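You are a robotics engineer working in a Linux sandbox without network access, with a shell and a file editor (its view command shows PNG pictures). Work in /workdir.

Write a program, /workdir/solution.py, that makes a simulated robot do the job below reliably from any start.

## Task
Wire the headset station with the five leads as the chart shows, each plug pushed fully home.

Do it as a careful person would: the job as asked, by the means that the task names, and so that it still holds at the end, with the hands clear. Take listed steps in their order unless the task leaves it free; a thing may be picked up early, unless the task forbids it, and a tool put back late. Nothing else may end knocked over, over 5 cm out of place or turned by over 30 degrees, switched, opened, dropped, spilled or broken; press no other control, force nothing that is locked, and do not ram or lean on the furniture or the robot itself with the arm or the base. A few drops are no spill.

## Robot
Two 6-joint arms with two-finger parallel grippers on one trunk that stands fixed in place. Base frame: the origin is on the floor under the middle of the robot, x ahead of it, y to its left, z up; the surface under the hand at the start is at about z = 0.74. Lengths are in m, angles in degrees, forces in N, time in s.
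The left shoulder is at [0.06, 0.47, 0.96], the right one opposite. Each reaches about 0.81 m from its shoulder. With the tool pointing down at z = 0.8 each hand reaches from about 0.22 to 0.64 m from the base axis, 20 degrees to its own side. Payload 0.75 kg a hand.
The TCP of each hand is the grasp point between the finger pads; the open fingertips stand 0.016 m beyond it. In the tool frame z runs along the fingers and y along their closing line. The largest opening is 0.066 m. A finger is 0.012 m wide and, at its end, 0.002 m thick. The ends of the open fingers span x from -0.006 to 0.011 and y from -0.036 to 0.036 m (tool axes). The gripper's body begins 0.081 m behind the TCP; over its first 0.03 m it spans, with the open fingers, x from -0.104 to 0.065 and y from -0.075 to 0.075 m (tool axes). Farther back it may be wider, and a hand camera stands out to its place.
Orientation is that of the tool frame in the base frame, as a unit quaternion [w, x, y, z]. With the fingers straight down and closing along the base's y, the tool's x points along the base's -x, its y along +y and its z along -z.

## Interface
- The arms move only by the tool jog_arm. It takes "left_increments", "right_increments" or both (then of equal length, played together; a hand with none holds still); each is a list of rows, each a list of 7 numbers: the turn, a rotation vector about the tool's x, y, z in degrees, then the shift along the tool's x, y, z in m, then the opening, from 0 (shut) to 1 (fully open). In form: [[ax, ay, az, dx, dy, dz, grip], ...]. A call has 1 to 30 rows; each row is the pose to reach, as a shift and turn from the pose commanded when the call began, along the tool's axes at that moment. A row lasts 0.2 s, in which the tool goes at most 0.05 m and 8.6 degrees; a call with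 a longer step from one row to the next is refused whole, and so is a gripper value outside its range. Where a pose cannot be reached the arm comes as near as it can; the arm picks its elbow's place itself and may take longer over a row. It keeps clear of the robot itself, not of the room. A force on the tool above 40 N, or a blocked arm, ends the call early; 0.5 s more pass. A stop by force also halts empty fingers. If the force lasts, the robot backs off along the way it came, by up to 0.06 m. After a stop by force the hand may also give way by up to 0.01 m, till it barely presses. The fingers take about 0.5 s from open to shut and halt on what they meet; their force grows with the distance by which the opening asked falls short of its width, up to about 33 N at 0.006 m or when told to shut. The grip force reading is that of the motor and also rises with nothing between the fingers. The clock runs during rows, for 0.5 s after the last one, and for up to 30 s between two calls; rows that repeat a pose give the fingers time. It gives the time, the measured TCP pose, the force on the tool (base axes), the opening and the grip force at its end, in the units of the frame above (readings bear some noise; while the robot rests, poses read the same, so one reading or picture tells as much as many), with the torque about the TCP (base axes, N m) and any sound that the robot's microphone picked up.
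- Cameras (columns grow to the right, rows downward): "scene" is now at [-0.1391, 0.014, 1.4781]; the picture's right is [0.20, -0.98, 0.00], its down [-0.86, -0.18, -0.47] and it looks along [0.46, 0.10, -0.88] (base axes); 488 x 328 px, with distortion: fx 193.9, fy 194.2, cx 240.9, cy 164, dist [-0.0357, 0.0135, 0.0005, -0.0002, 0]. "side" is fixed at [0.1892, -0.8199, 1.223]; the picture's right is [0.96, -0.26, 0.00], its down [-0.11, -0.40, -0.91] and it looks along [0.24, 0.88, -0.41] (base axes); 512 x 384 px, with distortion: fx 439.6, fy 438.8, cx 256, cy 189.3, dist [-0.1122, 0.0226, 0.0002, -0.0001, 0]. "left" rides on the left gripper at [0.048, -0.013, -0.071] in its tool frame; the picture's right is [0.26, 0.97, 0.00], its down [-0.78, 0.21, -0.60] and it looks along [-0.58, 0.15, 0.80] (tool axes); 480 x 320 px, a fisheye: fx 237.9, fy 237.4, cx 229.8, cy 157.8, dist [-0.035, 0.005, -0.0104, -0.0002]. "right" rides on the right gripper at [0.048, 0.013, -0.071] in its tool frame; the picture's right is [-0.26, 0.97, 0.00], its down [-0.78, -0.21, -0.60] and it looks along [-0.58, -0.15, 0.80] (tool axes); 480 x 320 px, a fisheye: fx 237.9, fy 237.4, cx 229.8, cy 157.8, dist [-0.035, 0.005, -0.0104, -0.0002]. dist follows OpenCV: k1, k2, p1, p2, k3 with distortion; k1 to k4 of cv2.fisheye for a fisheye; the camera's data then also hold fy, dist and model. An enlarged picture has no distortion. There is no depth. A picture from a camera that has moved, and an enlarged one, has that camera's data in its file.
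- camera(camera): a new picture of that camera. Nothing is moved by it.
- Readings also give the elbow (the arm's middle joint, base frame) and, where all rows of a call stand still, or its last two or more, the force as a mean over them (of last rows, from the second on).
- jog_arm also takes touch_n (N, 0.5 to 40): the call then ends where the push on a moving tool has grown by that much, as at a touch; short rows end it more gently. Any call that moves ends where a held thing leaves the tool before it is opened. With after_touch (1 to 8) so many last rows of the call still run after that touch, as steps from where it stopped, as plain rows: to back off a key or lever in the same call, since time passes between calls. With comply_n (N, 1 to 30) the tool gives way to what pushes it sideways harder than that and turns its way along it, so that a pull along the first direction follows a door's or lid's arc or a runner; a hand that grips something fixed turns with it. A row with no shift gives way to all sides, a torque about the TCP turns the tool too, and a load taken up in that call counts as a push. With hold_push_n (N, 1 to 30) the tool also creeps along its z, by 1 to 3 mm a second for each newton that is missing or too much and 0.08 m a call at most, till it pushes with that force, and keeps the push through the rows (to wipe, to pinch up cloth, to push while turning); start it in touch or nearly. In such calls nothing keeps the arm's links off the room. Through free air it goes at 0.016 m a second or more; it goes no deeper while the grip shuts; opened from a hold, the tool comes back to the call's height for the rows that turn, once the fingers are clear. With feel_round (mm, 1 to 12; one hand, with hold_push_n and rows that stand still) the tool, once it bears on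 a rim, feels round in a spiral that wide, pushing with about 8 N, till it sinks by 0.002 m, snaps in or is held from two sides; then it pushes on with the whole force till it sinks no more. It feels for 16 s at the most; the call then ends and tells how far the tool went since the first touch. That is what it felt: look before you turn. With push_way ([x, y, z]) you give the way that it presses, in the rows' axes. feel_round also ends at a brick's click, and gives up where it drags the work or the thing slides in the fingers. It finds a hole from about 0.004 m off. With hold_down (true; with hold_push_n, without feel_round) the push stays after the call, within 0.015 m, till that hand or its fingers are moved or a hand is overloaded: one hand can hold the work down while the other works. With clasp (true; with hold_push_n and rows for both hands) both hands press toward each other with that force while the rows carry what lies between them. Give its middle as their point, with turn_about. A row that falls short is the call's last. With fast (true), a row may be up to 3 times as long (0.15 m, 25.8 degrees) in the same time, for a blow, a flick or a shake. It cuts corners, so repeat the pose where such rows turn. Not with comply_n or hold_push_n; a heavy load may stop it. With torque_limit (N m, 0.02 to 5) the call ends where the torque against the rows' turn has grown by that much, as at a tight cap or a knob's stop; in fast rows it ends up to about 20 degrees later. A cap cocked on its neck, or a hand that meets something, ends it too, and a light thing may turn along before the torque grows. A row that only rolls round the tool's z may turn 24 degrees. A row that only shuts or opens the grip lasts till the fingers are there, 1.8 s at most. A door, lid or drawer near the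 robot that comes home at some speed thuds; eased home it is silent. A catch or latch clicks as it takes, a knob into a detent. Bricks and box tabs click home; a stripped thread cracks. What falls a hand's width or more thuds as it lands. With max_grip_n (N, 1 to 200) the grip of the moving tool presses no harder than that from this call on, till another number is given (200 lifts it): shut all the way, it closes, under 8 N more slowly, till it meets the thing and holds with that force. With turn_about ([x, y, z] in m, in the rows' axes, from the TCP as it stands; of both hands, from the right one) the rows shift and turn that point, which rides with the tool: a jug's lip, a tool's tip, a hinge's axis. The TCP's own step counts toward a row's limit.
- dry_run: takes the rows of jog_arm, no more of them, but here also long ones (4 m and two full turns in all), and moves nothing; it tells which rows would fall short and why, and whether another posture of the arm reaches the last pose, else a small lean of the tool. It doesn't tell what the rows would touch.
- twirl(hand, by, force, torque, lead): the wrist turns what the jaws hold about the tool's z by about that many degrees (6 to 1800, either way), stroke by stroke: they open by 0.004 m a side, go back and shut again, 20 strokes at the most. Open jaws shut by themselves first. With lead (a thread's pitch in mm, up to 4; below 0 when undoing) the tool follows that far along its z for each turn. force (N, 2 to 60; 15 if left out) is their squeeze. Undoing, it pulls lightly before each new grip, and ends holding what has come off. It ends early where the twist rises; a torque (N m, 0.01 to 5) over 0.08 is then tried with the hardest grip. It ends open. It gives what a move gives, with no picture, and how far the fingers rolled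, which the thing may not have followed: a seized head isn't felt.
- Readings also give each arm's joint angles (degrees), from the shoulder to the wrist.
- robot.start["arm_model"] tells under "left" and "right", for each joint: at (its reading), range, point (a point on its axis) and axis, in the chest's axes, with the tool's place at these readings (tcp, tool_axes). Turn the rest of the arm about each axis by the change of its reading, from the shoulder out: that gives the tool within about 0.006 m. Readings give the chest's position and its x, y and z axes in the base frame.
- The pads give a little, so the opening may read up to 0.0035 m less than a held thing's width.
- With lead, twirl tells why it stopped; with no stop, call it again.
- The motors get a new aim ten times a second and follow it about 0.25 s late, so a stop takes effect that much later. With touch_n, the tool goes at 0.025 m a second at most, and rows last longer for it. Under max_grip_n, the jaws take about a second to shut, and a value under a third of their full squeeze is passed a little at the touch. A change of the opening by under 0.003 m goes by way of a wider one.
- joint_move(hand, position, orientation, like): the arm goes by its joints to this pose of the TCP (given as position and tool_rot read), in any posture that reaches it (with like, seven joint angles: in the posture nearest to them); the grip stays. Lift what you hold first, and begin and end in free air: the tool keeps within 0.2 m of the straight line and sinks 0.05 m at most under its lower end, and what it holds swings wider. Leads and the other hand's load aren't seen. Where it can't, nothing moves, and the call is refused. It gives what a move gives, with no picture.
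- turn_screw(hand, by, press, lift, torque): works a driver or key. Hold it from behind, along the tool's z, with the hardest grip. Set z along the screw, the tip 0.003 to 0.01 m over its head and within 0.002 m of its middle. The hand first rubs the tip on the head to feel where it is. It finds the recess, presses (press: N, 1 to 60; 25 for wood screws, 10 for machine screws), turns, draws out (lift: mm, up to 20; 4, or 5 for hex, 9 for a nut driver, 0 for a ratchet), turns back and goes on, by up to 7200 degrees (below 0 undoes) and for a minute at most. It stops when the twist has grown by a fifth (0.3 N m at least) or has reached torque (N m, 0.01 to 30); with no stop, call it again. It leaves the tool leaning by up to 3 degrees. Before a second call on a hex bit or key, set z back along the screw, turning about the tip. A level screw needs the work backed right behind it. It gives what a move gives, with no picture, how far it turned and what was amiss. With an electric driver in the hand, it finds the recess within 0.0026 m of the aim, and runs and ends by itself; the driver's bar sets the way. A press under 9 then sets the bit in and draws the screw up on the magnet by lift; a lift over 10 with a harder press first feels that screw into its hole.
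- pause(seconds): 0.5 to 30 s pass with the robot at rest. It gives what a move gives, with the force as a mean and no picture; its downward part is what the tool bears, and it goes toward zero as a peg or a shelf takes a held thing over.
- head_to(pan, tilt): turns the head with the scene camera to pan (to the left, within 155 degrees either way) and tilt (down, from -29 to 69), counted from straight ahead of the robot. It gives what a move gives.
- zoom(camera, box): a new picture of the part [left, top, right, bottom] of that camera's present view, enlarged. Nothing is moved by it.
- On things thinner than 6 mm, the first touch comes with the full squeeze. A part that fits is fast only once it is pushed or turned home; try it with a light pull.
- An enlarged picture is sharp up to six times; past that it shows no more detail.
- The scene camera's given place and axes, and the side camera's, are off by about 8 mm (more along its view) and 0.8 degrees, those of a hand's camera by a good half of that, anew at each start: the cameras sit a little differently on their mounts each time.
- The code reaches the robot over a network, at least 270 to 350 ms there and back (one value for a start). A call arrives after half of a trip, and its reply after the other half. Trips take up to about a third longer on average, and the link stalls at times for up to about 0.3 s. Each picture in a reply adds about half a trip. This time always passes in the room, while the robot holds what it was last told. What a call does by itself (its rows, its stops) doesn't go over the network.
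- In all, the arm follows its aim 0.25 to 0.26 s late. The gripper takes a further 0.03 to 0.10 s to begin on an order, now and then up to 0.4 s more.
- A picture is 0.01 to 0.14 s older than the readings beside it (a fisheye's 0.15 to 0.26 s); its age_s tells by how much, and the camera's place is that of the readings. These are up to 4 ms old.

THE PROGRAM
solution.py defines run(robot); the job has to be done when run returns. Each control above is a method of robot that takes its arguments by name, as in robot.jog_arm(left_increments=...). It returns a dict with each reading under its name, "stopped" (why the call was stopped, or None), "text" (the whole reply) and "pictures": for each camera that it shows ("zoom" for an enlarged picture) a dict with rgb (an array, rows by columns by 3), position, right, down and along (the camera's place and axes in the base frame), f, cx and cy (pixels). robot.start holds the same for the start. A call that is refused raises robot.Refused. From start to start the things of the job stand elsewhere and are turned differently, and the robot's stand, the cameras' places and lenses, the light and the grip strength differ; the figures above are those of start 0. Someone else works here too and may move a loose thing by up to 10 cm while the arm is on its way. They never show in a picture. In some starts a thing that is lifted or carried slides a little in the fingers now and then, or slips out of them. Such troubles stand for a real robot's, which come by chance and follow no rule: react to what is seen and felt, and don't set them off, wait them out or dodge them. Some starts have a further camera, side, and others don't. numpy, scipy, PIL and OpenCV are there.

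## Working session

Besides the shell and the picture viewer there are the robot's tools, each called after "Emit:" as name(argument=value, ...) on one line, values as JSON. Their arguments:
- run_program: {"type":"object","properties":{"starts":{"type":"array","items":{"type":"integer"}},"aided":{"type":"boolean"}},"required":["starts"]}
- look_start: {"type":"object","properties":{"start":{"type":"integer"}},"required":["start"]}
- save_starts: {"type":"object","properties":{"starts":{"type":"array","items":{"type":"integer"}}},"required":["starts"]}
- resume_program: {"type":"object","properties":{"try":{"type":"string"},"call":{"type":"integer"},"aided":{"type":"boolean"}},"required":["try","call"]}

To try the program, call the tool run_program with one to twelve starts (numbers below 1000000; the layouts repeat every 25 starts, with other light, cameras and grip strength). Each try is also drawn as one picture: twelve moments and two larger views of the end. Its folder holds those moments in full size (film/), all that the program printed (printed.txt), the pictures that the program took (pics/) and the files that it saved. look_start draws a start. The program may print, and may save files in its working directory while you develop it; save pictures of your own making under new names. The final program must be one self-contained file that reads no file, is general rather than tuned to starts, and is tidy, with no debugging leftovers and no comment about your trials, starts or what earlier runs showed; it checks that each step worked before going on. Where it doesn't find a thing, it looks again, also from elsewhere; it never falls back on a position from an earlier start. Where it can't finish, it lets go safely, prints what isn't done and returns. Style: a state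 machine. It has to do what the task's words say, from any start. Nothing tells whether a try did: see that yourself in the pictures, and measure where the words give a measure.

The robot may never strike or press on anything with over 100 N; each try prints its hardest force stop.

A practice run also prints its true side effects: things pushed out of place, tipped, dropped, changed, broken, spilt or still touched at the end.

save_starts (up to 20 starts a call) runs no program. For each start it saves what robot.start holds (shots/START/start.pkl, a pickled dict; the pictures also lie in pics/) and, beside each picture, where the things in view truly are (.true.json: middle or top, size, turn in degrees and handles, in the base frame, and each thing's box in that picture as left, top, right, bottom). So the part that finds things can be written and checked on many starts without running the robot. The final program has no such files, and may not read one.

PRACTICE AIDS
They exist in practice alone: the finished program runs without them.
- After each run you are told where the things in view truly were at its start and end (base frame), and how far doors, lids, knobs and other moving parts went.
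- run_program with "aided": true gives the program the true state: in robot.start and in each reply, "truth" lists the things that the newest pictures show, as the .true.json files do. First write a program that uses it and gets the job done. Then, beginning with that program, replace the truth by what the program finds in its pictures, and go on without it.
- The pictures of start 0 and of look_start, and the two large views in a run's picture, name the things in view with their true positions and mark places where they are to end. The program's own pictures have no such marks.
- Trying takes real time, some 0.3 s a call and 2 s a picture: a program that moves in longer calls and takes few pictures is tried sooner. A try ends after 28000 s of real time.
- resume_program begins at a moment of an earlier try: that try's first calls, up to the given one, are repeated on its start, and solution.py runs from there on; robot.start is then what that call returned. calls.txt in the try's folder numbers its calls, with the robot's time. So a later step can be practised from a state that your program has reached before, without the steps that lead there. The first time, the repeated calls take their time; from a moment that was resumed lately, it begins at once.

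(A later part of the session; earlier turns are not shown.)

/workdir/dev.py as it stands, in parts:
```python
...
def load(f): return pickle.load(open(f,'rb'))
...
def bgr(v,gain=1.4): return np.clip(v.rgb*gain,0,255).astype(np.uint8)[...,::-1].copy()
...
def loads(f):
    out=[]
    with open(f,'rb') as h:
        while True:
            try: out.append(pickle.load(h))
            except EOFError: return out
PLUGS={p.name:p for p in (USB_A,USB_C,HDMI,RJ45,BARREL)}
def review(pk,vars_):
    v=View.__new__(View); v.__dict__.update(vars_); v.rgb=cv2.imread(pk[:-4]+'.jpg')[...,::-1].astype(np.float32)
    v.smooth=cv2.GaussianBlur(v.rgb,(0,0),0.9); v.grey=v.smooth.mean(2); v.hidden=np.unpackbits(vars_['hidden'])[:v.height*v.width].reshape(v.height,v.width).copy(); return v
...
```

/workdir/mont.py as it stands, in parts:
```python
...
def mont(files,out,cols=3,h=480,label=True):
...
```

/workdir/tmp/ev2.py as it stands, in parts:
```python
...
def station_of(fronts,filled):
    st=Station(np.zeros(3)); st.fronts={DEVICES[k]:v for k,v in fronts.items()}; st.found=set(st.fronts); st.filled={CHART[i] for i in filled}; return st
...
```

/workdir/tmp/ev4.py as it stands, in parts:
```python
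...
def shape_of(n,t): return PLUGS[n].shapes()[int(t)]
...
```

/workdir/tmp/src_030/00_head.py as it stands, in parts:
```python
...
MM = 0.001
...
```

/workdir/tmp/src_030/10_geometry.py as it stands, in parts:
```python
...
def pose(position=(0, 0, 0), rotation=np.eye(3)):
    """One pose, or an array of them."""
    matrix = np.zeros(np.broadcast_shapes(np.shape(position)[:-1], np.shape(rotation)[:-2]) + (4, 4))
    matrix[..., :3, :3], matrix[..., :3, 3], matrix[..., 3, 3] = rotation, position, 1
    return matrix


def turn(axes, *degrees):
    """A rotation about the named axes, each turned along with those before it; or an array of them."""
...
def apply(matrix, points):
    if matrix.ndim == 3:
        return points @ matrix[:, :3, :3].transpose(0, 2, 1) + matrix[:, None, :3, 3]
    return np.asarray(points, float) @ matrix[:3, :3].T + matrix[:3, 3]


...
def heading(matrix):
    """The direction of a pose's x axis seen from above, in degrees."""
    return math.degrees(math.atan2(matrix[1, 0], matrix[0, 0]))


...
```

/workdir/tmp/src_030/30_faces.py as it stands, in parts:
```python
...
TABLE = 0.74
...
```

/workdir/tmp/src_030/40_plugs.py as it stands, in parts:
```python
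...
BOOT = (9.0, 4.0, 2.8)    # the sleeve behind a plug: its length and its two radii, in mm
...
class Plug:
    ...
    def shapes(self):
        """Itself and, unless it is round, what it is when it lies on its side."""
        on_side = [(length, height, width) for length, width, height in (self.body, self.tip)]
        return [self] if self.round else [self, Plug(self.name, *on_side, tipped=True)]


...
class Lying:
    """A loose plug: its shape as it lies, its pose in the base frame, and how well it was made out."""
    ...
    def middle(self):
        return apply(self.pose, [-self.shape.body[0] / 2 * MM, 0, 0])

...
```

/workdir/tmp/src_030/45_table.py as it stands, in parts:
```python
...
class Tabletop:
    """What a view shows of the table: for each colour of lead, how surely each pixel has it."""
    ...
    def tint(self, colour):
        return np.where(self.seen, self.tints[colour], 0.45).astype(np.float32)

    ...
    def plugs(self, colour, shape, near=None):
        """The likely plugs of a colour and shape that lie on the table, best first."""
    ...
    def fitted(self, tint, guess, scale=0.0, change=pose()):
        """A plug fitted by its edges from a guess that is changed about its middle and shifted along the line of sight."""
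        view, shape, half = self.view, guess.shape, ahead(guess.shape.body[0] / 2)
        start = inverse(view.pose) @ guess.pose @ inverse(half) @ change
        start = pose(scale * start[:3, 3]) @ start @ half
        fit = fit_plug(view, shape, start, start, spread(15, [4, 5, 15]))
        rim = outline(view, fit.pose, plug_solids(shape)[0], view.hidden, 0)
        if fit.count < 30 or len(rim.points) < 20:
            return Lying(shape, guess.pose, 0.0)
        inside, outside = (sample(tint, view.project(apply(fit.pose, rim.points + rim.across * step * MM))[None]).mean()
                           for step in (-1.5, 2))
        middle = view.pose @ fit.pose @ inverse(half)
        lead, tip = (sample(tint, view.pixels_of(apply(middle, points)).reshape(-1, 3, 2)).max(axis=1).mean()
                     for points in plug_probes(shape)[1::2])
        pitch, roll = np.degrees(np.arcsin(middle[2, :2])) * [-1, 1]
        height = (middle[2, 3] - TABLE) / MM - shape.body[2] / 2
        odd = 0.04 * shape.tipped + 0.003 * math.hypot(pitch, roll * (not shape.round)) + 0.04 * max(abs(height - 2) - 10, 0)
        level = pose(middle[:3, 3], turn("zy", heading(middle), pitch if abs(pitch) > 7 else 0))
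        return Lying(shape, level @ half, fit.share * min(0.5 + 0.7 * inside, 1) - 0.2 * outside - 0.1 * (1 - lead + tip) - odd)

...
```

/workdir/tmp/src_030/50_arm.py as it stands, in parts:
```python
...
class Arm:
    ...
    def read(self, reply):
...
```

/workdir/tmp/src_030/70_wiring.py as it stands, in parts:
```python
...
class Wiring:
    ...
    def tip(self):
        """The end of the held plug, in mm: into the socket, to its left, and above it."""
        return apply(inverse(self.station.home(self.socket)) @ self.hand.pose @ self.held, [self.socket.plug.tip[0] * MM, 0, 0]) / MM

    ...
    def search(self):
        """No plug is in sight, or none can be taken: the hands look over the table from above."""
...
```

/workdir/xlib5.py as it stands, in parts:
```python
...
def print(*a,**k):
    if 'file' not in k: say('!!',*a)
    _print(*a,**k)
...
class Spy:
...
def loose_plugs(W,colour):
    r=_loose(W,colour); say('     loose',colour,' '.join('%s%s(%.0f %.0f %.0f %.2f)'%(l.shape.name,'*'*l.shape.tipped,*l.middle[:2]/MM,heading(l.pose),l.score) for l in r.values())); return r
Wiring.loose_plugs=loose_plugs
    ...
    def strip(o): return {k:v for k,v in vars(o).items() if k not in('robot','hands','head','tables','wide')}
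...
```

View /workdir/tmp/m.png

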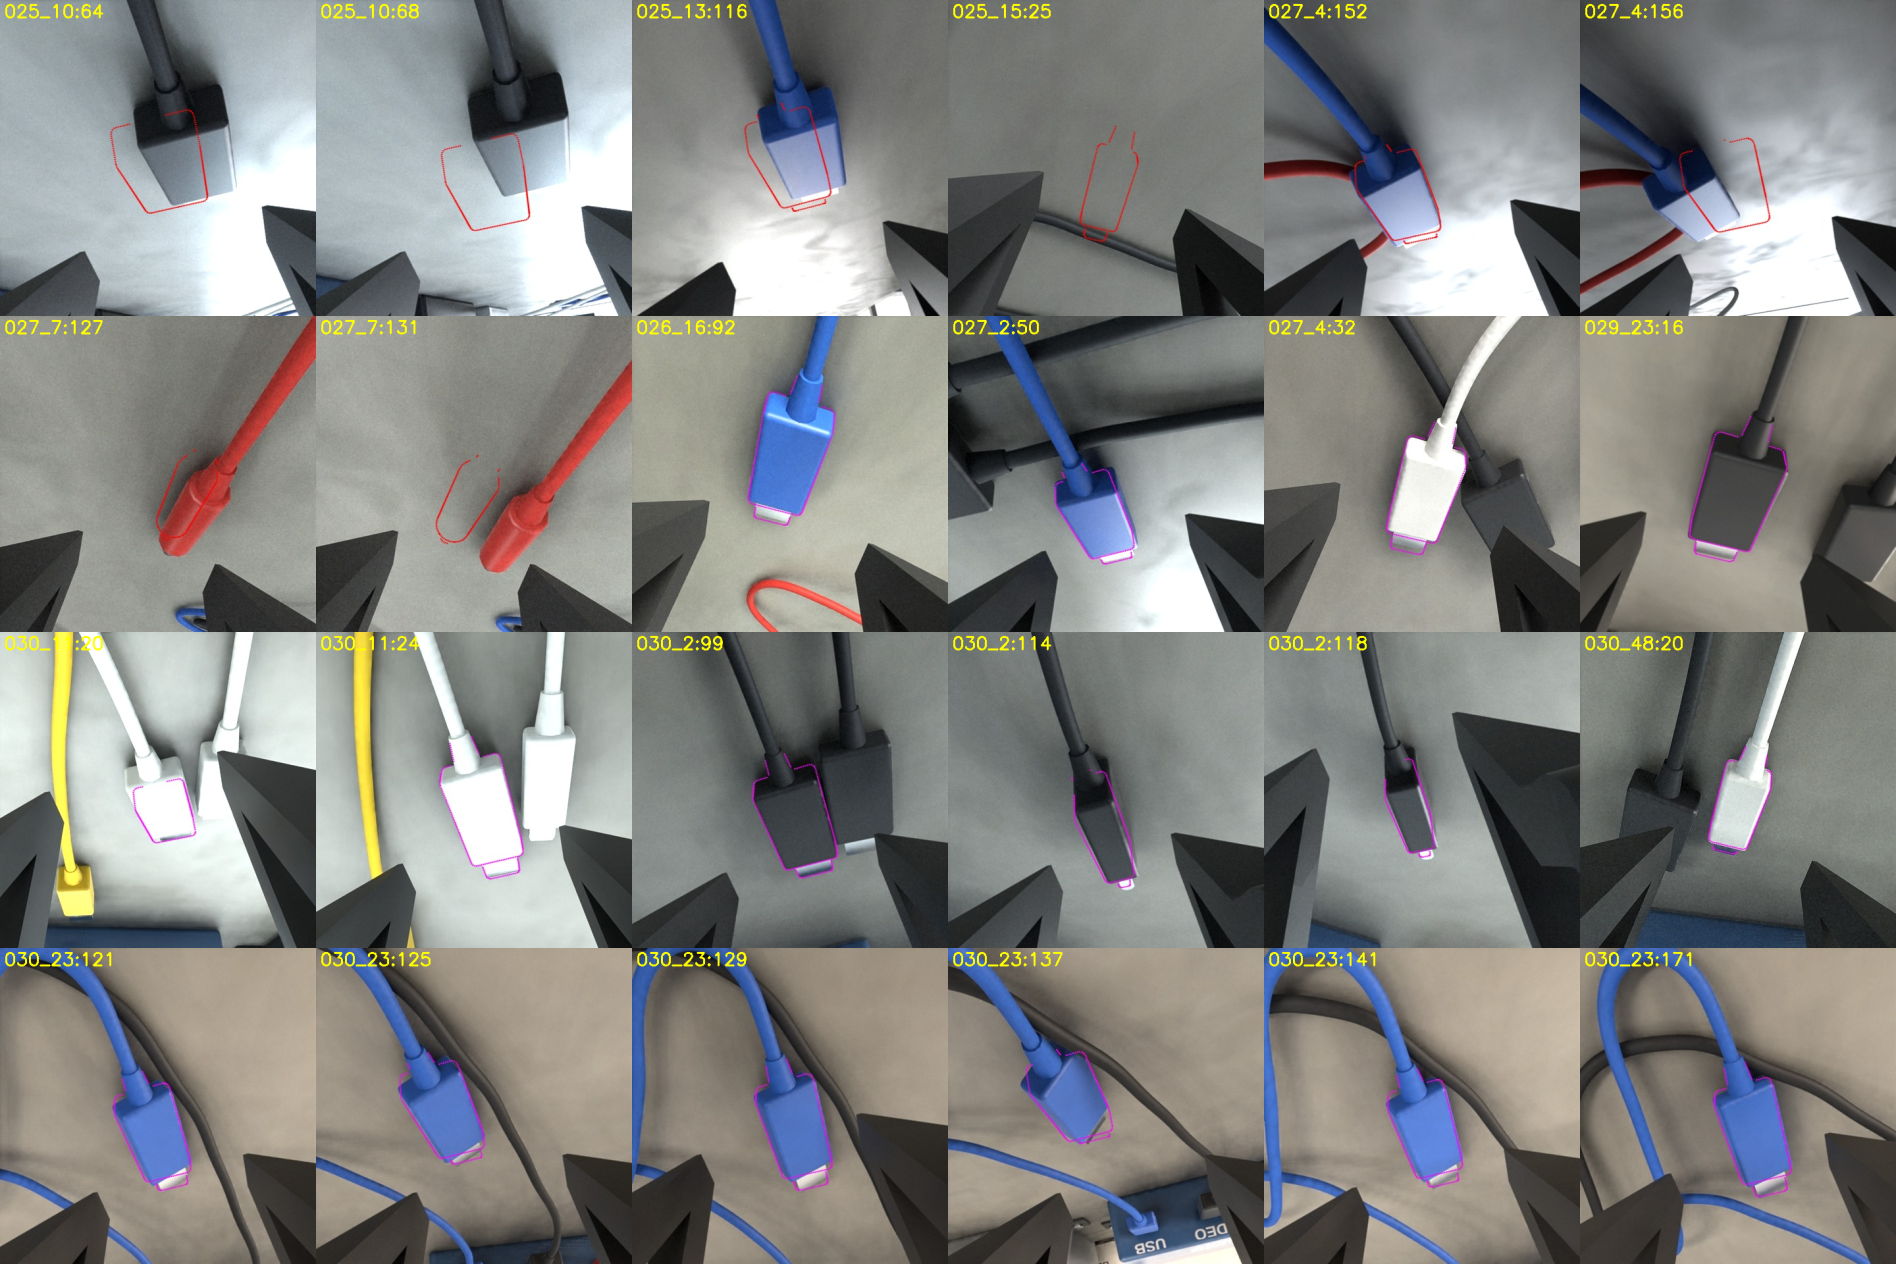

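```bash
cd /workdir; cat > tmp/gl.sh <<'E'
for a in "$@"; do r=${a%:*}; n=${a#*:}; echo "== $a"; f=runs/${r/_/_start}/out.txt; grep -E "^     lying $((n-1)) " $f | cut -c1-150; grep -B2 -A7 -E "^     lying $n " $f | awk 'NR>3 && /^\[/{exit} {print}' | grep -v "err.*w 4[0-9]" | cut -c1-170; done
E
bash tmp/gl.sh 030_23:121 030_23:125 030_23:129 030_23:141 030_23:171 030_23:175 026_16:92 029_23:16 027_2:50 030_2:114 030_2:118
```

```text
== 030_23:121
     lying 120 OK USB-A 0.78 [356.5  33.4 751.2   0.    0.   20.8] true blue plug d[ 0.5 -2.3  3.2] yaw 1 tilt 90 | USB-A:1.00>0.78
[446 t1188 r1067] grasp blue lead, mini computer USB Hold(side='right', tilt=21, back=0.36) cost 1.07 spot None lying [356.5  33.4 751.2] 21
     lying 121 OK USB-A 0.85 [359.9  30.6 748.    0.    0.   20.1] true blue plug d[ 3.8 -4.9 -0. ] yaw 0 tilt 90 | USB-A:1.00>0.85
     gaps [[14.0, 0.0], [10.8, 0.22]]
       move 449 r err [-0.7 -1.2 -2.3] [0.3 0.2 0. ] F [-1.2 -2.8 -0.9] w 24.8
       move 450 r err [2.  0.6 2.7] [-0.3 -0.4  0.1] F [ 3.7  7.3 -0.6] w 24.8
       move 451 r err [0.8 0.4 2.3] [-0.3 -0.1 -0.3] F [-0.7 -5.2  0.8] w 24.8
!! blue lead, mini computer USB: the fingers have not shut on the plug alone
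       move 454 r err [-1.6  0.  -5.9] [ 0.   0.4 -0.2] F [ 3.1  9.3 -3.2] w 27.8
== 030_23:125
     lying 124 OK USB-A 0.78 [358.4  36.4 753.3   0.    0.   19.8] true blue plug d[1.3 1.9 5.3] yaw 1 tilt 90 | USB-A:1.00>0.78
[459 t1222 r1105] grasp blue lead, mini computer USB Hold(side='right', tilt=33, back=0.55) cost 1.27 spot None lying [358.4  36.4 753.3] 20
     lying 125 OK USB-A 0.90 [362.2  25.5 746.1   0.    0.   18.5] true blue plug d[ 5.  -8.6 -1.9] yaw -1 tilt 90 | USB-A:0.99>0.90
     gaps [[14.0, 0.0], [10.8, 0.37]]
       move 462 r err [-0.4  2.   2.4] [-0.3 -0.1  0.1] F [ 2.5  8.2 -1.2] w 24.8
       move 463 r err [-0.6 -0.5  0.1] [0.1 0.3 0. ] F [-3.  -5.9 -0.4] w 24.9
!! blue lead, mini computer USB: the fingers have not shut on the plug alone
       move 466 r err [-0.5 -0.3 -1.9] [ 0.   0.2 -0.1] F [-0.3 -0.9 -1.3] w 27.8
== 030_23:129
     lying 128 OK USB-A 0.87 [361.4  29.8 747.4   0.    0.   16. ] true blue plug d[ 2.  -4.6 -0.6] yaw 0 tilt 90 | USB-A:1.00>0.87
[471 t1256 r1143] grasp blue lead, mini computer USB Hold(side='right', tilt=9, back=0.75) cost 1.35 spot None lying [361.4  29.8 747.4] 16
     lying 129 OK USB-A 0.87 [361.6  31.8 749.    0.    0.   16. ] true blue plug d[ 2.2 -2.7  1. ] yaw 0 tilt 90 | USB-A:1.00>0.87
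     gaps [[14.0, 0.0], [10.8, 0.5]]
       move 474 r err [-0.6 -0.7 -1.4] [0.2 0.  0.1] F [ -4.  -10.2   0.1] w 24.8
       move 475 r err [-0.1  0.9  1.8] [ 0.1 -0.1  0.1] F [-0.1  1.4  1. ] w 24.8
       move 476 r err [0.1 0.9 1.3] [ 0.  -0.1 -0. ] F [4.6 8.3 2.7] w 24.8
!! blue lead, mini computer USB: the fingers have not shut on the plug alone
       move 479 r err [-1.7  0.7 -4.6] [-0.   0.1 -0.1] F [ 4.1  8.8 -2.6] w 27.8
== 030_23:141
     lying 140 OK USB-A 0.77 [354.6  29.1 752.1   0.    0.    3.3] true blue plug d[-1.4 -4.8  4.1] yaw 0 tilt 90 | USB-A:1.00>0.77
[510 t1359 r1233] grasp blue lead, mini computer USB Hold(side='right', tilt=21, back=0.55) cost 1.70 spot None lying [354.6  29.1 752.1] 3
     lying 141 OK USB-A 0.90 [358.3  28.6 746.7   0.    0.    2.6] true blue plug d[ 2.3 -5.1 -1.3] yaw -0 tilt 90 | USB-A:1.00>0.90
     gaps [[14.0, 0.0], [12.0, 0.18]]
       move 513 r err [ 0.2 -1.8 -2.3] [0.4 0.2 0.3] F [ 0.1 -0.2 -1.7] w 25.7
       move 514 r err [-0.2  1.1 -0.2] [-0.  0.  0.] F [-0.9 -0.8 -0.8] w 25.7
!! blue lead, mini computer USB: the fingers have not shut on the plug alone
       move 517 r err [-0.7 -0.2 -0. ] [-0.2  0.2  0.2] F [ 5.3 10.5 -1.6] w 27.9
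== 030_23:171
     lying 170 OK USB-A 0.88 [351.8   8.  744.5   0.    0.  -17.2] true blue plug d[ 0.5 -7.3 -2.5] yaw -0 tilt 90 | USB-A:1.00>0.88
[600 t1571 r1448] grasp blue lead, mini computer USB Hold(side='right', tilt=9, back=0.55) cost 2.87 spot None lying [351.8   8.  744.5] -17
     lying 171 OK USB-A 0.90 [353.2  11.4 747.6   0.    0.  -17.7] true blue plug d[ 1.9 -3.7  0.6] yaw -1 tilt 90 | USB-A:1.00>0.90
     gaps [[14.0, 0.0], [14.0, 0.13]]
       move 603 r err [ 0.6 -1.3 -1.9] [ 0.  -0.1 -0.1] F [-0.8  0.1 -2.1] w 27.5
       move 604 r err [-0.7  1.7  0.7] [-0.2  0.1  0.1] F [ 4.1  9.5 -1.2] w 27.5
!! blue lead, mini computer USB: the fingers have not shut on the plug alone
       move 607 r err [-0.1  1.1  0.5] [-0.2  0.1  0. ] F [-1.1 -1.6 -1.6] w 27.7
== 030_23:175
     lying 174 OK USB-A 0.77 [352.2  15.8 751.8   0.    0.  -13.7] true blue plug d[-0.4 -3.4  3.8] yaw 0 tilt 90 | USB-A:1.00>0.77
[612 t1604 r1477] grasp blue lead, mini computer USB Hold(side='right', tilt=45, back=0.36) cost 3.34 spot None lying [352.2  15.8 751.8] -14
     lying 175 OK USB-A 0.84 [355.    5.9 741.3   0.    0.  -14.6] true blue plug d[  2.4 -13.1  -6.7] yaw -1 tilt 90 | USB-A:0.86>0.84
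     gaps [[14.0, 0.0], [14.0, 0.04]]
       move 615 r err [-1.4  2.2  0.4] [-0.3  0.3  0. ] F [ 3.1 12.3 -4.4] w 27.7
       move 616 r err [-0.7  3.4  2.1] [-0.6  0.1  0.4] F [ 1.7  6.1 -3.4] w 27.7
       move 617 r err [-1.7  1.6  1. ] [-0.1  0.2  0.1] F [-2.  -9.1  0.3] w 27.7
!! blue lead, mini computer USB: the fingers have not shut on the plug alone
       move 620 r err [-0.4  1.2  3.1] [-0.2  0.1  0.3] F [-0.6 -5.1 -0.3] w 27.9
== 026_16:92
     lying 91 OK USB-A 0.82 [330.4 302.6 744.8   0.    0.  -69.1] true blue plug d[ 4.7 -5.4 -0.2] yaw 1 tilt 90 | USB-A:0.98>0.82
[345 t901 r757] grasp blue lead, mini computer USB Hold(side='left', tilt=27, back=0.75) cost 2.52 spot [ 345. -115.] lying [330.4 302.6 744.8] -69
     lying 92 OK USB-A 0.93 [322.9 312.5 742.5   0.    0.  -68.4] true blue plug d[-3.   4.4 -2.5] yaw 2 tilt 90 | USB-A:0.82>0.93
     gaps [[14.0, 0.1], [14.0, 0.0]]
       move 348 l err [4.6 0.2 2. ] [-0.7 -0.   0.3] F [0.4 0.8 0.5] w 27.6
       move 349 l err [ 5.4 -0.7  8. ] [-1.2 -1.3  0.3] F [-14.3  10.9  31.9] w 28.9
       move 350 l err [ 7.2 -2.3  8.1] [-1.3 -1.5  0.1] F [-8.2 10.  27.7] w 28.5
!! blue lead, mini computer USB: the fingers don't get down beside the plug
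       move 352 l err [-0.8  2.5 -2.9] [ 0.4  0.3 -0.3] F [ 2.5  0.7 -2.8] w 37.3
== 029_23:16
     lying 15 OK HDMI 0.92 [406.8 214.4 741.8   0.    0.   23.2] true black plug d[11.7  3.9 -3.2] yaw -1 tilt 90 | HDMI:0.98>0.92
[41 t109 r85] grasp black lead, mini computer VIDEO Hold(side='left', tilt=18, back=0.55) cost 1.18 spot [447.4  75.8] lying [406.8 214.4 741.8] 23
     lying 16 OK HDMI 0.72 [406.  214.4 744.    1.7  -8.6  22.7] true black plug d[11.1  4.2 -3.5] yaw -1 tilt 90 | HDMI:0.92>0.72
     gaps [[15.5, 0.03], [15.5, 0.0]]
       move 44 l err [ 3.2 -1.9  0.9] [ 0.2 -0.2 -0.6] F [ 4.5 -5.2 -1.6] w 31.5
       move 45 l err [ 3.3 -3.   7.8] [ 0.9 -0.8 -0.4] F [-1.3  2.   9.5] w 32.3
       move 46 l err [ 3.3 -3.1  7.8] [ 0.9 -0.4 -0.2] F [-0.6  4.3  5.5] w 32.2
!! black lead, mini computer VIDEO: the fingers don't get down beside the plug
== 027_2:50
     lying 49 OK USB-A 0.96 [384.1  87.2 745.4   0.    0.   88.6] true blue plug d[ 1.8  7.2 -0.6] yaw 1 tilt 84 | USB-A:0.97>0.96
[169 t468 r454] grasp blue lead, link unit USB Hold(side='right', tilt=27, back=0.55) cost 0.81 spot None lying [384.1  87.2 745.4] 89
     lying 50 OK USB-A 0.68 [391.   91.  746.1   0.    0.   89.4] true blue plug d[ 8.8 10.9  0.1] yaw 1 tilt 84 | USB-A:0.96>0.68
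     gaps [[14.0, 0.0], [14.0, 0.09]]
       move 172 r err [-1.3  0.9 -1.9] [-0.3  0.2 -0. ] F [-0.6 -0.2 -1.6] w 27.9
       move 173 r err [0.2 0.9 6.7] [ 0.1 -0.4  0.3] F [-3.8 -6.8  6.3] w 27.3
       move 174 r err [0.6 1.8 7. ] [ 0.3 -0.5 -0.4] F [5.4 6.3 3.9] w 27.9
!! blue lead, link unit USB: the fingers don't get down beside the plug
       move 176 r err [-0.4 -1.9 -6.2] [ 0.   0.6 -0.1] F [ 3.7  4.9 -2.1] w 37.0
== 030_2:114
     lying 113 OK HDMI* 0.73 [450.9 -31.1 747.1   0.    0.   52.6] true black plug d[ 7.9  4.9 -2.9] yaw -161 tilt 90 | HDMI*:0.64>0.73
[409 t1171 r1151] grasp black lead, link unit VIDEO Hold(side='right', tilt=21, back=0.36) cost 1.73 spot [465. -55.] lying [450.9 -31.1 747.1] 53 TIPPED
       move 410 r err [ 0.3 -1.7  0.6] [0.  0.1 0.2] F [-4.  -4.  -1.3] w 37.6
     lying 114 OK HDMI* 0.59 [457.1 -29.3 745.3   0.    0.   53.1] true black plug d[14.3  6.6 -4.7] yaw -161 tilt 90 | HDMI*:0.75>0.59
     gaps [[10.6, 0.0], [10.6, 0.05]]
       move 412 r err [1.8 0.2 0.2] [0.1 0.  0.2] F [ 2.9  1.4 -0.6] w 21.6
       move 413 r err [ 2.4  2.4 10.3] [ 0.2 -0.7  0.1] F [-4.9 -4.1  9. ] w 21.4
       move 414 r err [ 3.7  3.3 10.3] [ 0.1 -1.2 -0.2] F [-1.2 -0.6  6. ] w 21.6
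!! black lead, link unit VIDEO: the fingers don't get down beside the plug
       move 416 r err [ 0.5 -1.7 -0.8] [0.2 0.3 0.1] F [-1.  -0.4 -1.6] w 30.7
== 030_2:118
     lying 117 OK HDMI* 0.71 [446.2 -31.  749.5   0.    0.   52.8] true black plug d[ 3.3  4.9 -0.5] yaw -161 tilt 90 | HDMI*:0.67>0.71
[421 t1205 r1183] grasp black lead, link unit VIDEO Hold(side='right', tilt=9, back=1.65) cost 2.06 spot [465. -55.] lying [446.2 -31.  749.5] 53 TIPPED
       move 422 r err [ 2.1  0.3 -1.4] [-0.  -0.2  0.3] F [ 6.5  6.4 -1.9] w 37.6
     lying 118 OK HDMI* 0.64 [458.1 -24.8 741.8   0.    0.   53.2] true black plug d[15.3 11.  -8.2] yaw -161 tilt 90 | HDMI*:0.71>0.64
     gaps [[9.0, 0.0], [9.0, 0.18]]
       move 424 r err [-0.2  1.4  1.1] [-0.1 -0.2 -0.2] F [ 5.1  5.6 -1.2] w 17.6
       move 425 r err [ 0.7  1.  11.9] [ 0.1 -0.3  0.2] F [-7.7 -7.6 12.7] w 17.2
       move 426 r err [ 0.8  1.1 11.9] [-0.1 -0.3  0.4] F [-8.3 -7.3 12.2] w 17.2
!! black lead, link unit VIDEO: the fingers don't get down beside the plug
       move 428 r err [-0.3 -0.5 -0.4] [ 0.2  0.2 -0.2] F [-1.2 -0.4 -1.5] w 26.2
```

```bash
cd /workdir; cat tmp/ev4.py; cat > tmp/gs2.py <<'E'
import re,glob,sys,math,numpy as np
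rows=[]
for f in sorted(glob.glob('/workdir/runs/0[23][056789]_start*/out.txt')):
    if f.split('/')[-2][:3]<'025': continue
    t=open(f).read()
    for m in re.finditer(r'\] grasp [^\n]*\n(.*?)\n\[\d+ t\d+ r\d+\] (\w+)',t,re.S):
        body=m.group(1); l=re.search(r'lying \d+ OK \S+ [\d.]+ \[([^\]]*)\]',body)
        if not l or 'gaps' not in body: continue
        h=math.radians(float(l.group(1).split()[-1])); E=[np.array(e.split(),float) for e in re.findall(r'err \[([^\]]*)\]',body[body.index('gaps'):])]
        lat=[-e[0]*math.sin(h)+e[1]*math.cos(h) for e in E[:2]]
        rows.append((lat[0],lat[1],E[0][2],"don't get" in body))
R=np.array(rows); print(len(R))
for i in (0,1,2): print(np.percentile(np.abs(R[:,i]),[50,75,90,97,99]).round(1))
for lo,hi in((0,1),(1,1.5),(1.5,2),(2,3),(3,9)):
    m=(np.abs(R[:,0])>=lo)&(np.abs(R[:,0])<hi); print(lo,hi,m.sum(),R[m,3].sum())
print(np.corrcoef(R[:,0],R[:,1])[0,1])
E
python3 tmp/gs2.py
```

```text
# re-run see_lying on recorded hand views; compare with truth
import sys; sys.path.insert(0,'/workdir'); sys.path.insert(0,'/workdir/tmp')
from dev import *
from ev2 import station_of
from types import SimpleNamespace as NS
from multiprocessing import Pool
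def shape_of(n,t): return PLUGS[n].shapes()[int(t)]
def one(f):
    recs=list(loads(f))
    tb=[r for r in recs if r[0]=='table']; ly=[r for r in recs if r[0]=='lying2']
    if not ly: return None
    _,v,a,truth=tb[0]; view=review(f,v); st=station_of(*a[:2]); _,_,(colour,shapes,thought,within),_=ly[0]
    W=Wiring.__new__(Wiring); W.station=st; W.socket=NS(colour=colour); W.lying=Lying(shape_of(*thought[:2]),thought[2],1.0)
    W.hands={'left':NS(look=lambda *a:view)}; W.plan=NS(hold=NS(side='left'))
    t0=time.time(); tab=W.see_lying([shape_of(*s) for s in shapes],0,within); l=W.lying
    T=[t for t in truth or [] if 'plug' in t['name'] and t['name'].startswith(colour) and t['centre'][2]<0.762]
    m=apply(l.pose,[(l.shape.tip[0]-BOOT[0]-l.shape.body[0])/2*MM,0,0])
    if T:
        t=min(T,key=lambda t:np.linalg.norm(m-t['centre'])); d=(m-t['centre'])/MM; yaw=wrapped(heading(l.pose)-t['yaw']-90)
    else: d,yaw=np.full(3,999.),999
    return f,colour,tab is not None,l.shape.name+'*'*l.shape.tipped,l.score,d,yaw,time.time()-t0,l.pose
if __name__=='__main__':
    fs=[f for pat in sys.argv[1].split(',') for f in sorted(glob.glob('/workdir/runs/'+pat+'/v/*.pkl')) if 'sight_plug' in f or 'grasp' in f]
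    if sys.argv[3:]: fs=[f for f in fs if any(k in f for k in sys.argv[3:])]
    with Pool(2) as p: R=[r for r in p.map(one,fs) if r]
    pickle.dump(R,open('/workdir/tmp/ev4_%s.pkl'%sys.argv[2],'wb'))
    for f,c,ok,n,s,d,yaw,dt,_ in R:
        if not ok or s<0.65 or np.linalg.norm(d[:2])>22 or min(abs(yaw),abs(abs(yaw)-180))>15 or sys.argv[3:]: print(f[14:-4],c,'OK' if ok else 'NO',n,'%.2f'%s,np.round(d),'%.0f'%yaw,'%.1fs'%dt)
    print(len(R),'no',sum(not r[2] for r in R),'mean t %.1f'%np.mean([r[7] for r in R]))
628
[0.6 1.1 1.7 2.4 3. ]
[0.6 1.  1.7 2.9 3.6]
[0.8 1.4 2.3 3.4 4.9]
0 1 442 9.0
1 1.5 103 4.0
1.5 2 46 1.0
2 3 31 2.0
3 9 6 2.0
0.1466789612659008
```

```bash
cd /workdir; python3 - <<'E'
p='src/45_table.py'; s=open(p).read()
s=s.replace('''        level = pose(middle[:3, 3], turn("zy", heading(middle), pitch if abs(pitch) > 7 else 0))
''','''        level = pose(middle[:3, 3], turn("zyx", heading(middle), pitch * (abs(pitch) > 7), roll * (abs(roll) > 0 and not shape.round)))
''')
open(p,'w').write(s)
E
cat > tmp/ev8.py <<'E'
import sys; sys.path.insert(0,'/workdir/tmp')
from ev4 import *
R=load('/workdir/tmp/ev4_%s.pkl'%sys.argv[1]); rows=[]
for f,c,ok,n,s,d,yaw,dt,P in R:
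    if ok and n!='barrel':
        sh=PLUGS[n.strip('*')].shapes()[n.endswith('*')]; m=apply(P,[(sh.tip[0]-BOOT[0]-sh.body[0])/2*MM,0,0]); z=(m[2]-TABLE)/MM-d[2]-sh.body[2]/2
        roll=math.degrees(math.asin(P[2,1])); rows.append((roll,z,s))
        if abs(roll)>11 or z>2: print(f[14:-4],n,'%.2f'%s,'roll %.0f pitch %.0f'%(roll,math.degrees(math.asin(P[2,0]))),'true raise %.1f'%z)
rows=np.array(rows); flat=rows[rows[:,1]<1]; print(len(flat),np.percentile(np.abs(flat[:,0]),[50,75,90,97,99,100]))
E
export OMP_NUM_THREADS=1 OPENBLAS_NUM_THREADS=1; time python3 tmp/ev4.py '030_start23,030_start2,030_start11,027_start4,027_start7,025_start10' roll | tail -40; python3 tmp/ev8.py roll
```

```text
030_start23/v/074_l_grasp black OK HDMI 0.63 [14. 12. -3.] -1 3.3s
030_start23/v/137_r_grasp blue OK USB-A 0.62 [  7. -14.  -6.] -3 3.2s
030_start2/v/113_r_sight_plug black OK HDMI* 0.72 [ 8.  5. -3.] -161 2.9s
030_start2/v/114_r_grasp black OK HDMI* 0.59 [14.  7. -5.] -161 3.2s
030_start2/v/117_r_sight_plug black OK HDMI* 0.71 [ 3.  5. -0.] -161 2.9s
030_start2/v/118_r_grasp black OK HDMI* 0.64 [15. 11. -8.] -161 3.0s
030_start2/v/121_r_sight_plug black OK HDMI* 0.74 [15.  6. -8.] -158 2.9s
030_start2/v/122_r_grasp black OK HDMI* 0.71 [7. 1. 3.] -159 3.2s
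027_start4/v/055_l_grasp white OK USB-A 0.60 [ 5. -3.  3.] 2 3.2s
027_start4/v/070_l_grasp white OK USB-A 0.60 [-4.  0. -3.] 0 3.4s
027_start4/v/110_l_grasp black OK HDMI 0.61 [-1.  4. -7.] 0 3.0s
027_start4/v/152_r_grasp blue OK USB-A 0.52 [11.  1.  1.] 1 1.6s
027_start4/v/156_r_grasp blue NO USB-A 1.00 [ 2. -4. -1.] 2 1.7s
027_start7/v/127_l_grasp red OK barrel 0.52 [  6. -13.   7.] 0 2.1s
027_start7/v/131_l_grasp red NO barrel 1.00 [-2.  4.  4.] -2 1.8s
025_start10/v/064_r_grasp black OK HDMI 0.64 [-7.  2. -6.] -2 1.8s
025_start10/v/068_r_grasp black OK HDMI 0.62 [-9.  1. -6.] -2 2.2s
298 no 2 mean t 1.4
030_start23/v/120_r_sight_plug USB-A 0.80 roll 1 pitch 0 true raise 3.1
030_start23/v/121_r_grasp USB-A 0.84 roll -23 pitch 0 true raise 3.1
030_start23/v/124_r_sight_plug USB-A 0.89 roll -22 pitch 0 true raise 3.1
030_start23/v/125_r_grasp USB-A 0.90 roll -24 pitch 0 true raise 3.1
030_start23/v/128_r_sight_plug USB-A 0.89 roll -22 pitch 0 true raise 3.1
030_start23/v/129_r_grasp USB-A 0.86 roll -24 pitch 0 true raise 3.1
030_start23/v/136_r_sight_plug USB-A 0.78 roll 0 pitch 0 true raise 5.1
030_start23/v/137_r_grasp USB-A 0.62 roll -1 pitch 0 true raise 5.1
030_start23/v/140_r_sight_plug USB-A 0.77 roll -1 pitch 0 true raise 3.1
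030_start23/v/141_r_grasp USB-A 0.89 roll -23 pitch 0 true raise 3.1
030_start23/v/144_r_sight_plug USB-A 0.76 roll -1 pitch 0 true raise 3.1
030_start23/v/145_r_grasp USB-A 0.83 roll -23 pitch 0 true raise 3.1
030_start23/v/163_l_sight_plug USB-A 0.84 roll 1 pitch 0 true raise 2.1
030_start23/v/164_l_grasp USB-A 0.88 roll -1 pitch 0 true raise 2.1
030_start23/v/170_r_sight_plug USB-A 0.89 roll -21 pitch 0 true raise 2.1
030_start23/v/171_r_grasp USB-A 0.89 roll -20 pitch 0 true raise 2.1
030_start23/v/174_r_sight_plug USB-A 0.79 roll 1 pitch 0 true raise 3.1
030_start23/v/175_r_grasp USB-A 0.85 roll -24 pitch 0 true raise 3.1
030_start23/v/178_r_sight_plug USB-A 0.78 roll 2 pitch 0 true raise 3.1
030_start23/v/179_r_grasp USB-A 0.88 roll -23 pitch 0 true raise 3.1
030_start2/v/125_r_sight_plug HDMI 0.79 roll -1 pitch 0 true raise 2.4
030_start2/v/126_r_grasp HDMI 0.76 roll -2 pitch 0 true raise 2.4
027_start4/v/035_l_sight_plug USB-A 0.94 roll -1 pitch 0 true raise 2.1
027_start4/v/036_l_grasp USB-A 0.93 roll 0 pitch -8 true raise 2.1
027_start4/v/054_l_sight_plug USB-A 0.66 roll 1 pitch 0 true raise 5.1
027_start4/v/055_l_grasp USB-A 0.60 roll -4 pitch 15 true raise 5.1
027_start4/v/144_r_sight_plug USB-A 0.95 roll -1 pitch 0 true raise 4.1
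027_start4/v/145_r_grasp USB-A 0.90 roll -0 pitch 0 true raise 4.1
027_start4/v/151_r_sight_plug USB-A 0.81 roll -3 pitch 0 true raise 2.1
027_start4/v/152_r_grasp USB-A 0.52 roll -17 pitch 0 true raise 2.1
027_start4/v/155_r_sight_plug USB-A 0.77 roll -1 pitch 0 true raise 2.1
027_start4/v/159_r_sight_plug USB-A 0.85 roll -19 pitch 0 true raise 2.1
027_start4/v/160_r_grasp USB-A 0.83 roll -17 pitch 0 true raise 2.1
173 [0.57 1.07 1.46 2.3  4.02 5.68]
real	3m39.634s
user	6m29.227s
sys	0m18.424s
```

```bash
cd /workdir; cat > tmp/d3.py <<'E'
import sys; sys.path.insert(0,'/workdir/tmp')
from ev4 import *
ims=[]
for f in sys.argv[1:]:
    run,n=f.split(':'); f=glob.glob(f'/workdir/runs/{run.replace("_","_start")}/v/{int(n):03d}_*.pkl')[0]
    recs=loads(f); _,v,a,truth=[r for r in recs if r[0]=='table'][0]; view=review(f,v); st=station_of(*a[:2]); _,_,(colour,shapes,thought,within),_=[r for r in recs if r[0]=='lying2'][0]
    th=Lying(shape_of(*thought[:2]),thought[2],1.0); T=Tabletop(view,st,0.2)
    print(f,'thought',th.middle*1000,heading(th.pose),'eye',view.pose[:3,3]*1000)
    for l in T.plugs(colour,th.shape,th.middle)[:4]:
        ft=T.fitted(T.tint(colour).clip(0,1),l); print('  cand',l.middle*1000,'%.0f %.2f'%(heading(l.pose),l.score),'->',ft.middle*1000,'%.0f %.2f'%(heading(ft.pose),ft.score))
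    ims+=[bgr(view,1.0),cv2.cvtColor((T.tint(colour).clip(0,1)*255).astype(np.uint8),cv2.COLOR_GRAY2BGR),cv2.cvtColor((T.anything*255).astype(np.uint8),cv2.COLOR_GRAY2BGR)]
mont(ims,'/workdir/tmp/m.png',6,310)
E
python3 tmp/d3.py 027_7:127 027_7:131 027_4:156 030_27:112 030_27:120 030_27:32 030_27:31 030_27:27
```

```text
/workdir/runs/027_start7/v/127_l_grasp.pkl thought [366.56 -24.09 754.18] -111.16709198897479 eye [386.51  63.43 816.03]
  cand [380.58 -41.66 745.9 ] -102 0.76 -> [378.35 -26.83 761.14] -111 0.79
/workdir/runs/027_start7/v/131_l_grasp.pkl thought [364.39 -23.35 749.66] -111.93215439670446 eye [386.73  68.84 812.57]
  cand [382.31 -40.23 745.9 ] 78 0.80 -> [383.11 -39.62 746.6 ] 87 0.25
  cand [370.56 -71.43 745.9 ] -96 0.60 -> [376.79 -32.47 761.09] -107 0.69
/workdir/runs/027_start4/v/156_r_grasp.pkl thought [299.56 128.01 746.29] 96.20982705741608 eye [296.45  34.43 798.25]
/workdir/runs/030_start27/v/112_l_grasp.pkl thought [374.49 312.76 749.5 ] 77.06427450227265 eye [373.74 241.01 835.58]
  cand [380.08 317.31 744.4 ] 78 0.63 -> [380.11 320.98 736.7 ] 76 0.37
/workdir/runs/030_start27/v/120_l_grasp.pkl thought [378.81 313.36 751.96] 77.21150421388512 eye [374.62 223.71 822.04]
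  cand [382.8  321.87 744.4 ] 78 0.41 -> [383.75 340.29 729.81] 75 0.07
/workdir/runs/030_start27/v/032_l_grasp.pkl thought [452.37  63.86 738.38] 5.22353482213611 eye [372.16  41.72 804.54]
  cand [440.26  51.33 745.6 ] 0 0.42 -> [444.2   51.94 751.82] 4 0.72
/workdir/runs/030_start27/v/031_l_sight_plug.pkl thought [427.69  61.51 745.6 ] 6.000000000000001 eye [385.31  43.81 893.07]
  cand [424.15  97.54 745.6 ] 6 0.92 -> [428.   103.   739.91] 9 0.82
  cand [445.35  61.53 745.6 ] 6 0.80 -> [452.6   63.92 737.95] 5 0.78
/workdir/runs/030_start27/v/027_l_sight_plug.pkl thought [428.86  61.64 745.6 ] 6.000000000000001 eye [370.86  39.39 883.86]
  cand [426.83  97.21 745.6 ] 12 0.93 -> [428.81 100.07 744.68] 9 0.88
  cand [448.69  60.75 745.6 ] 6 0.85 -> [452.24  61.46 744.68] 5 0.83
```

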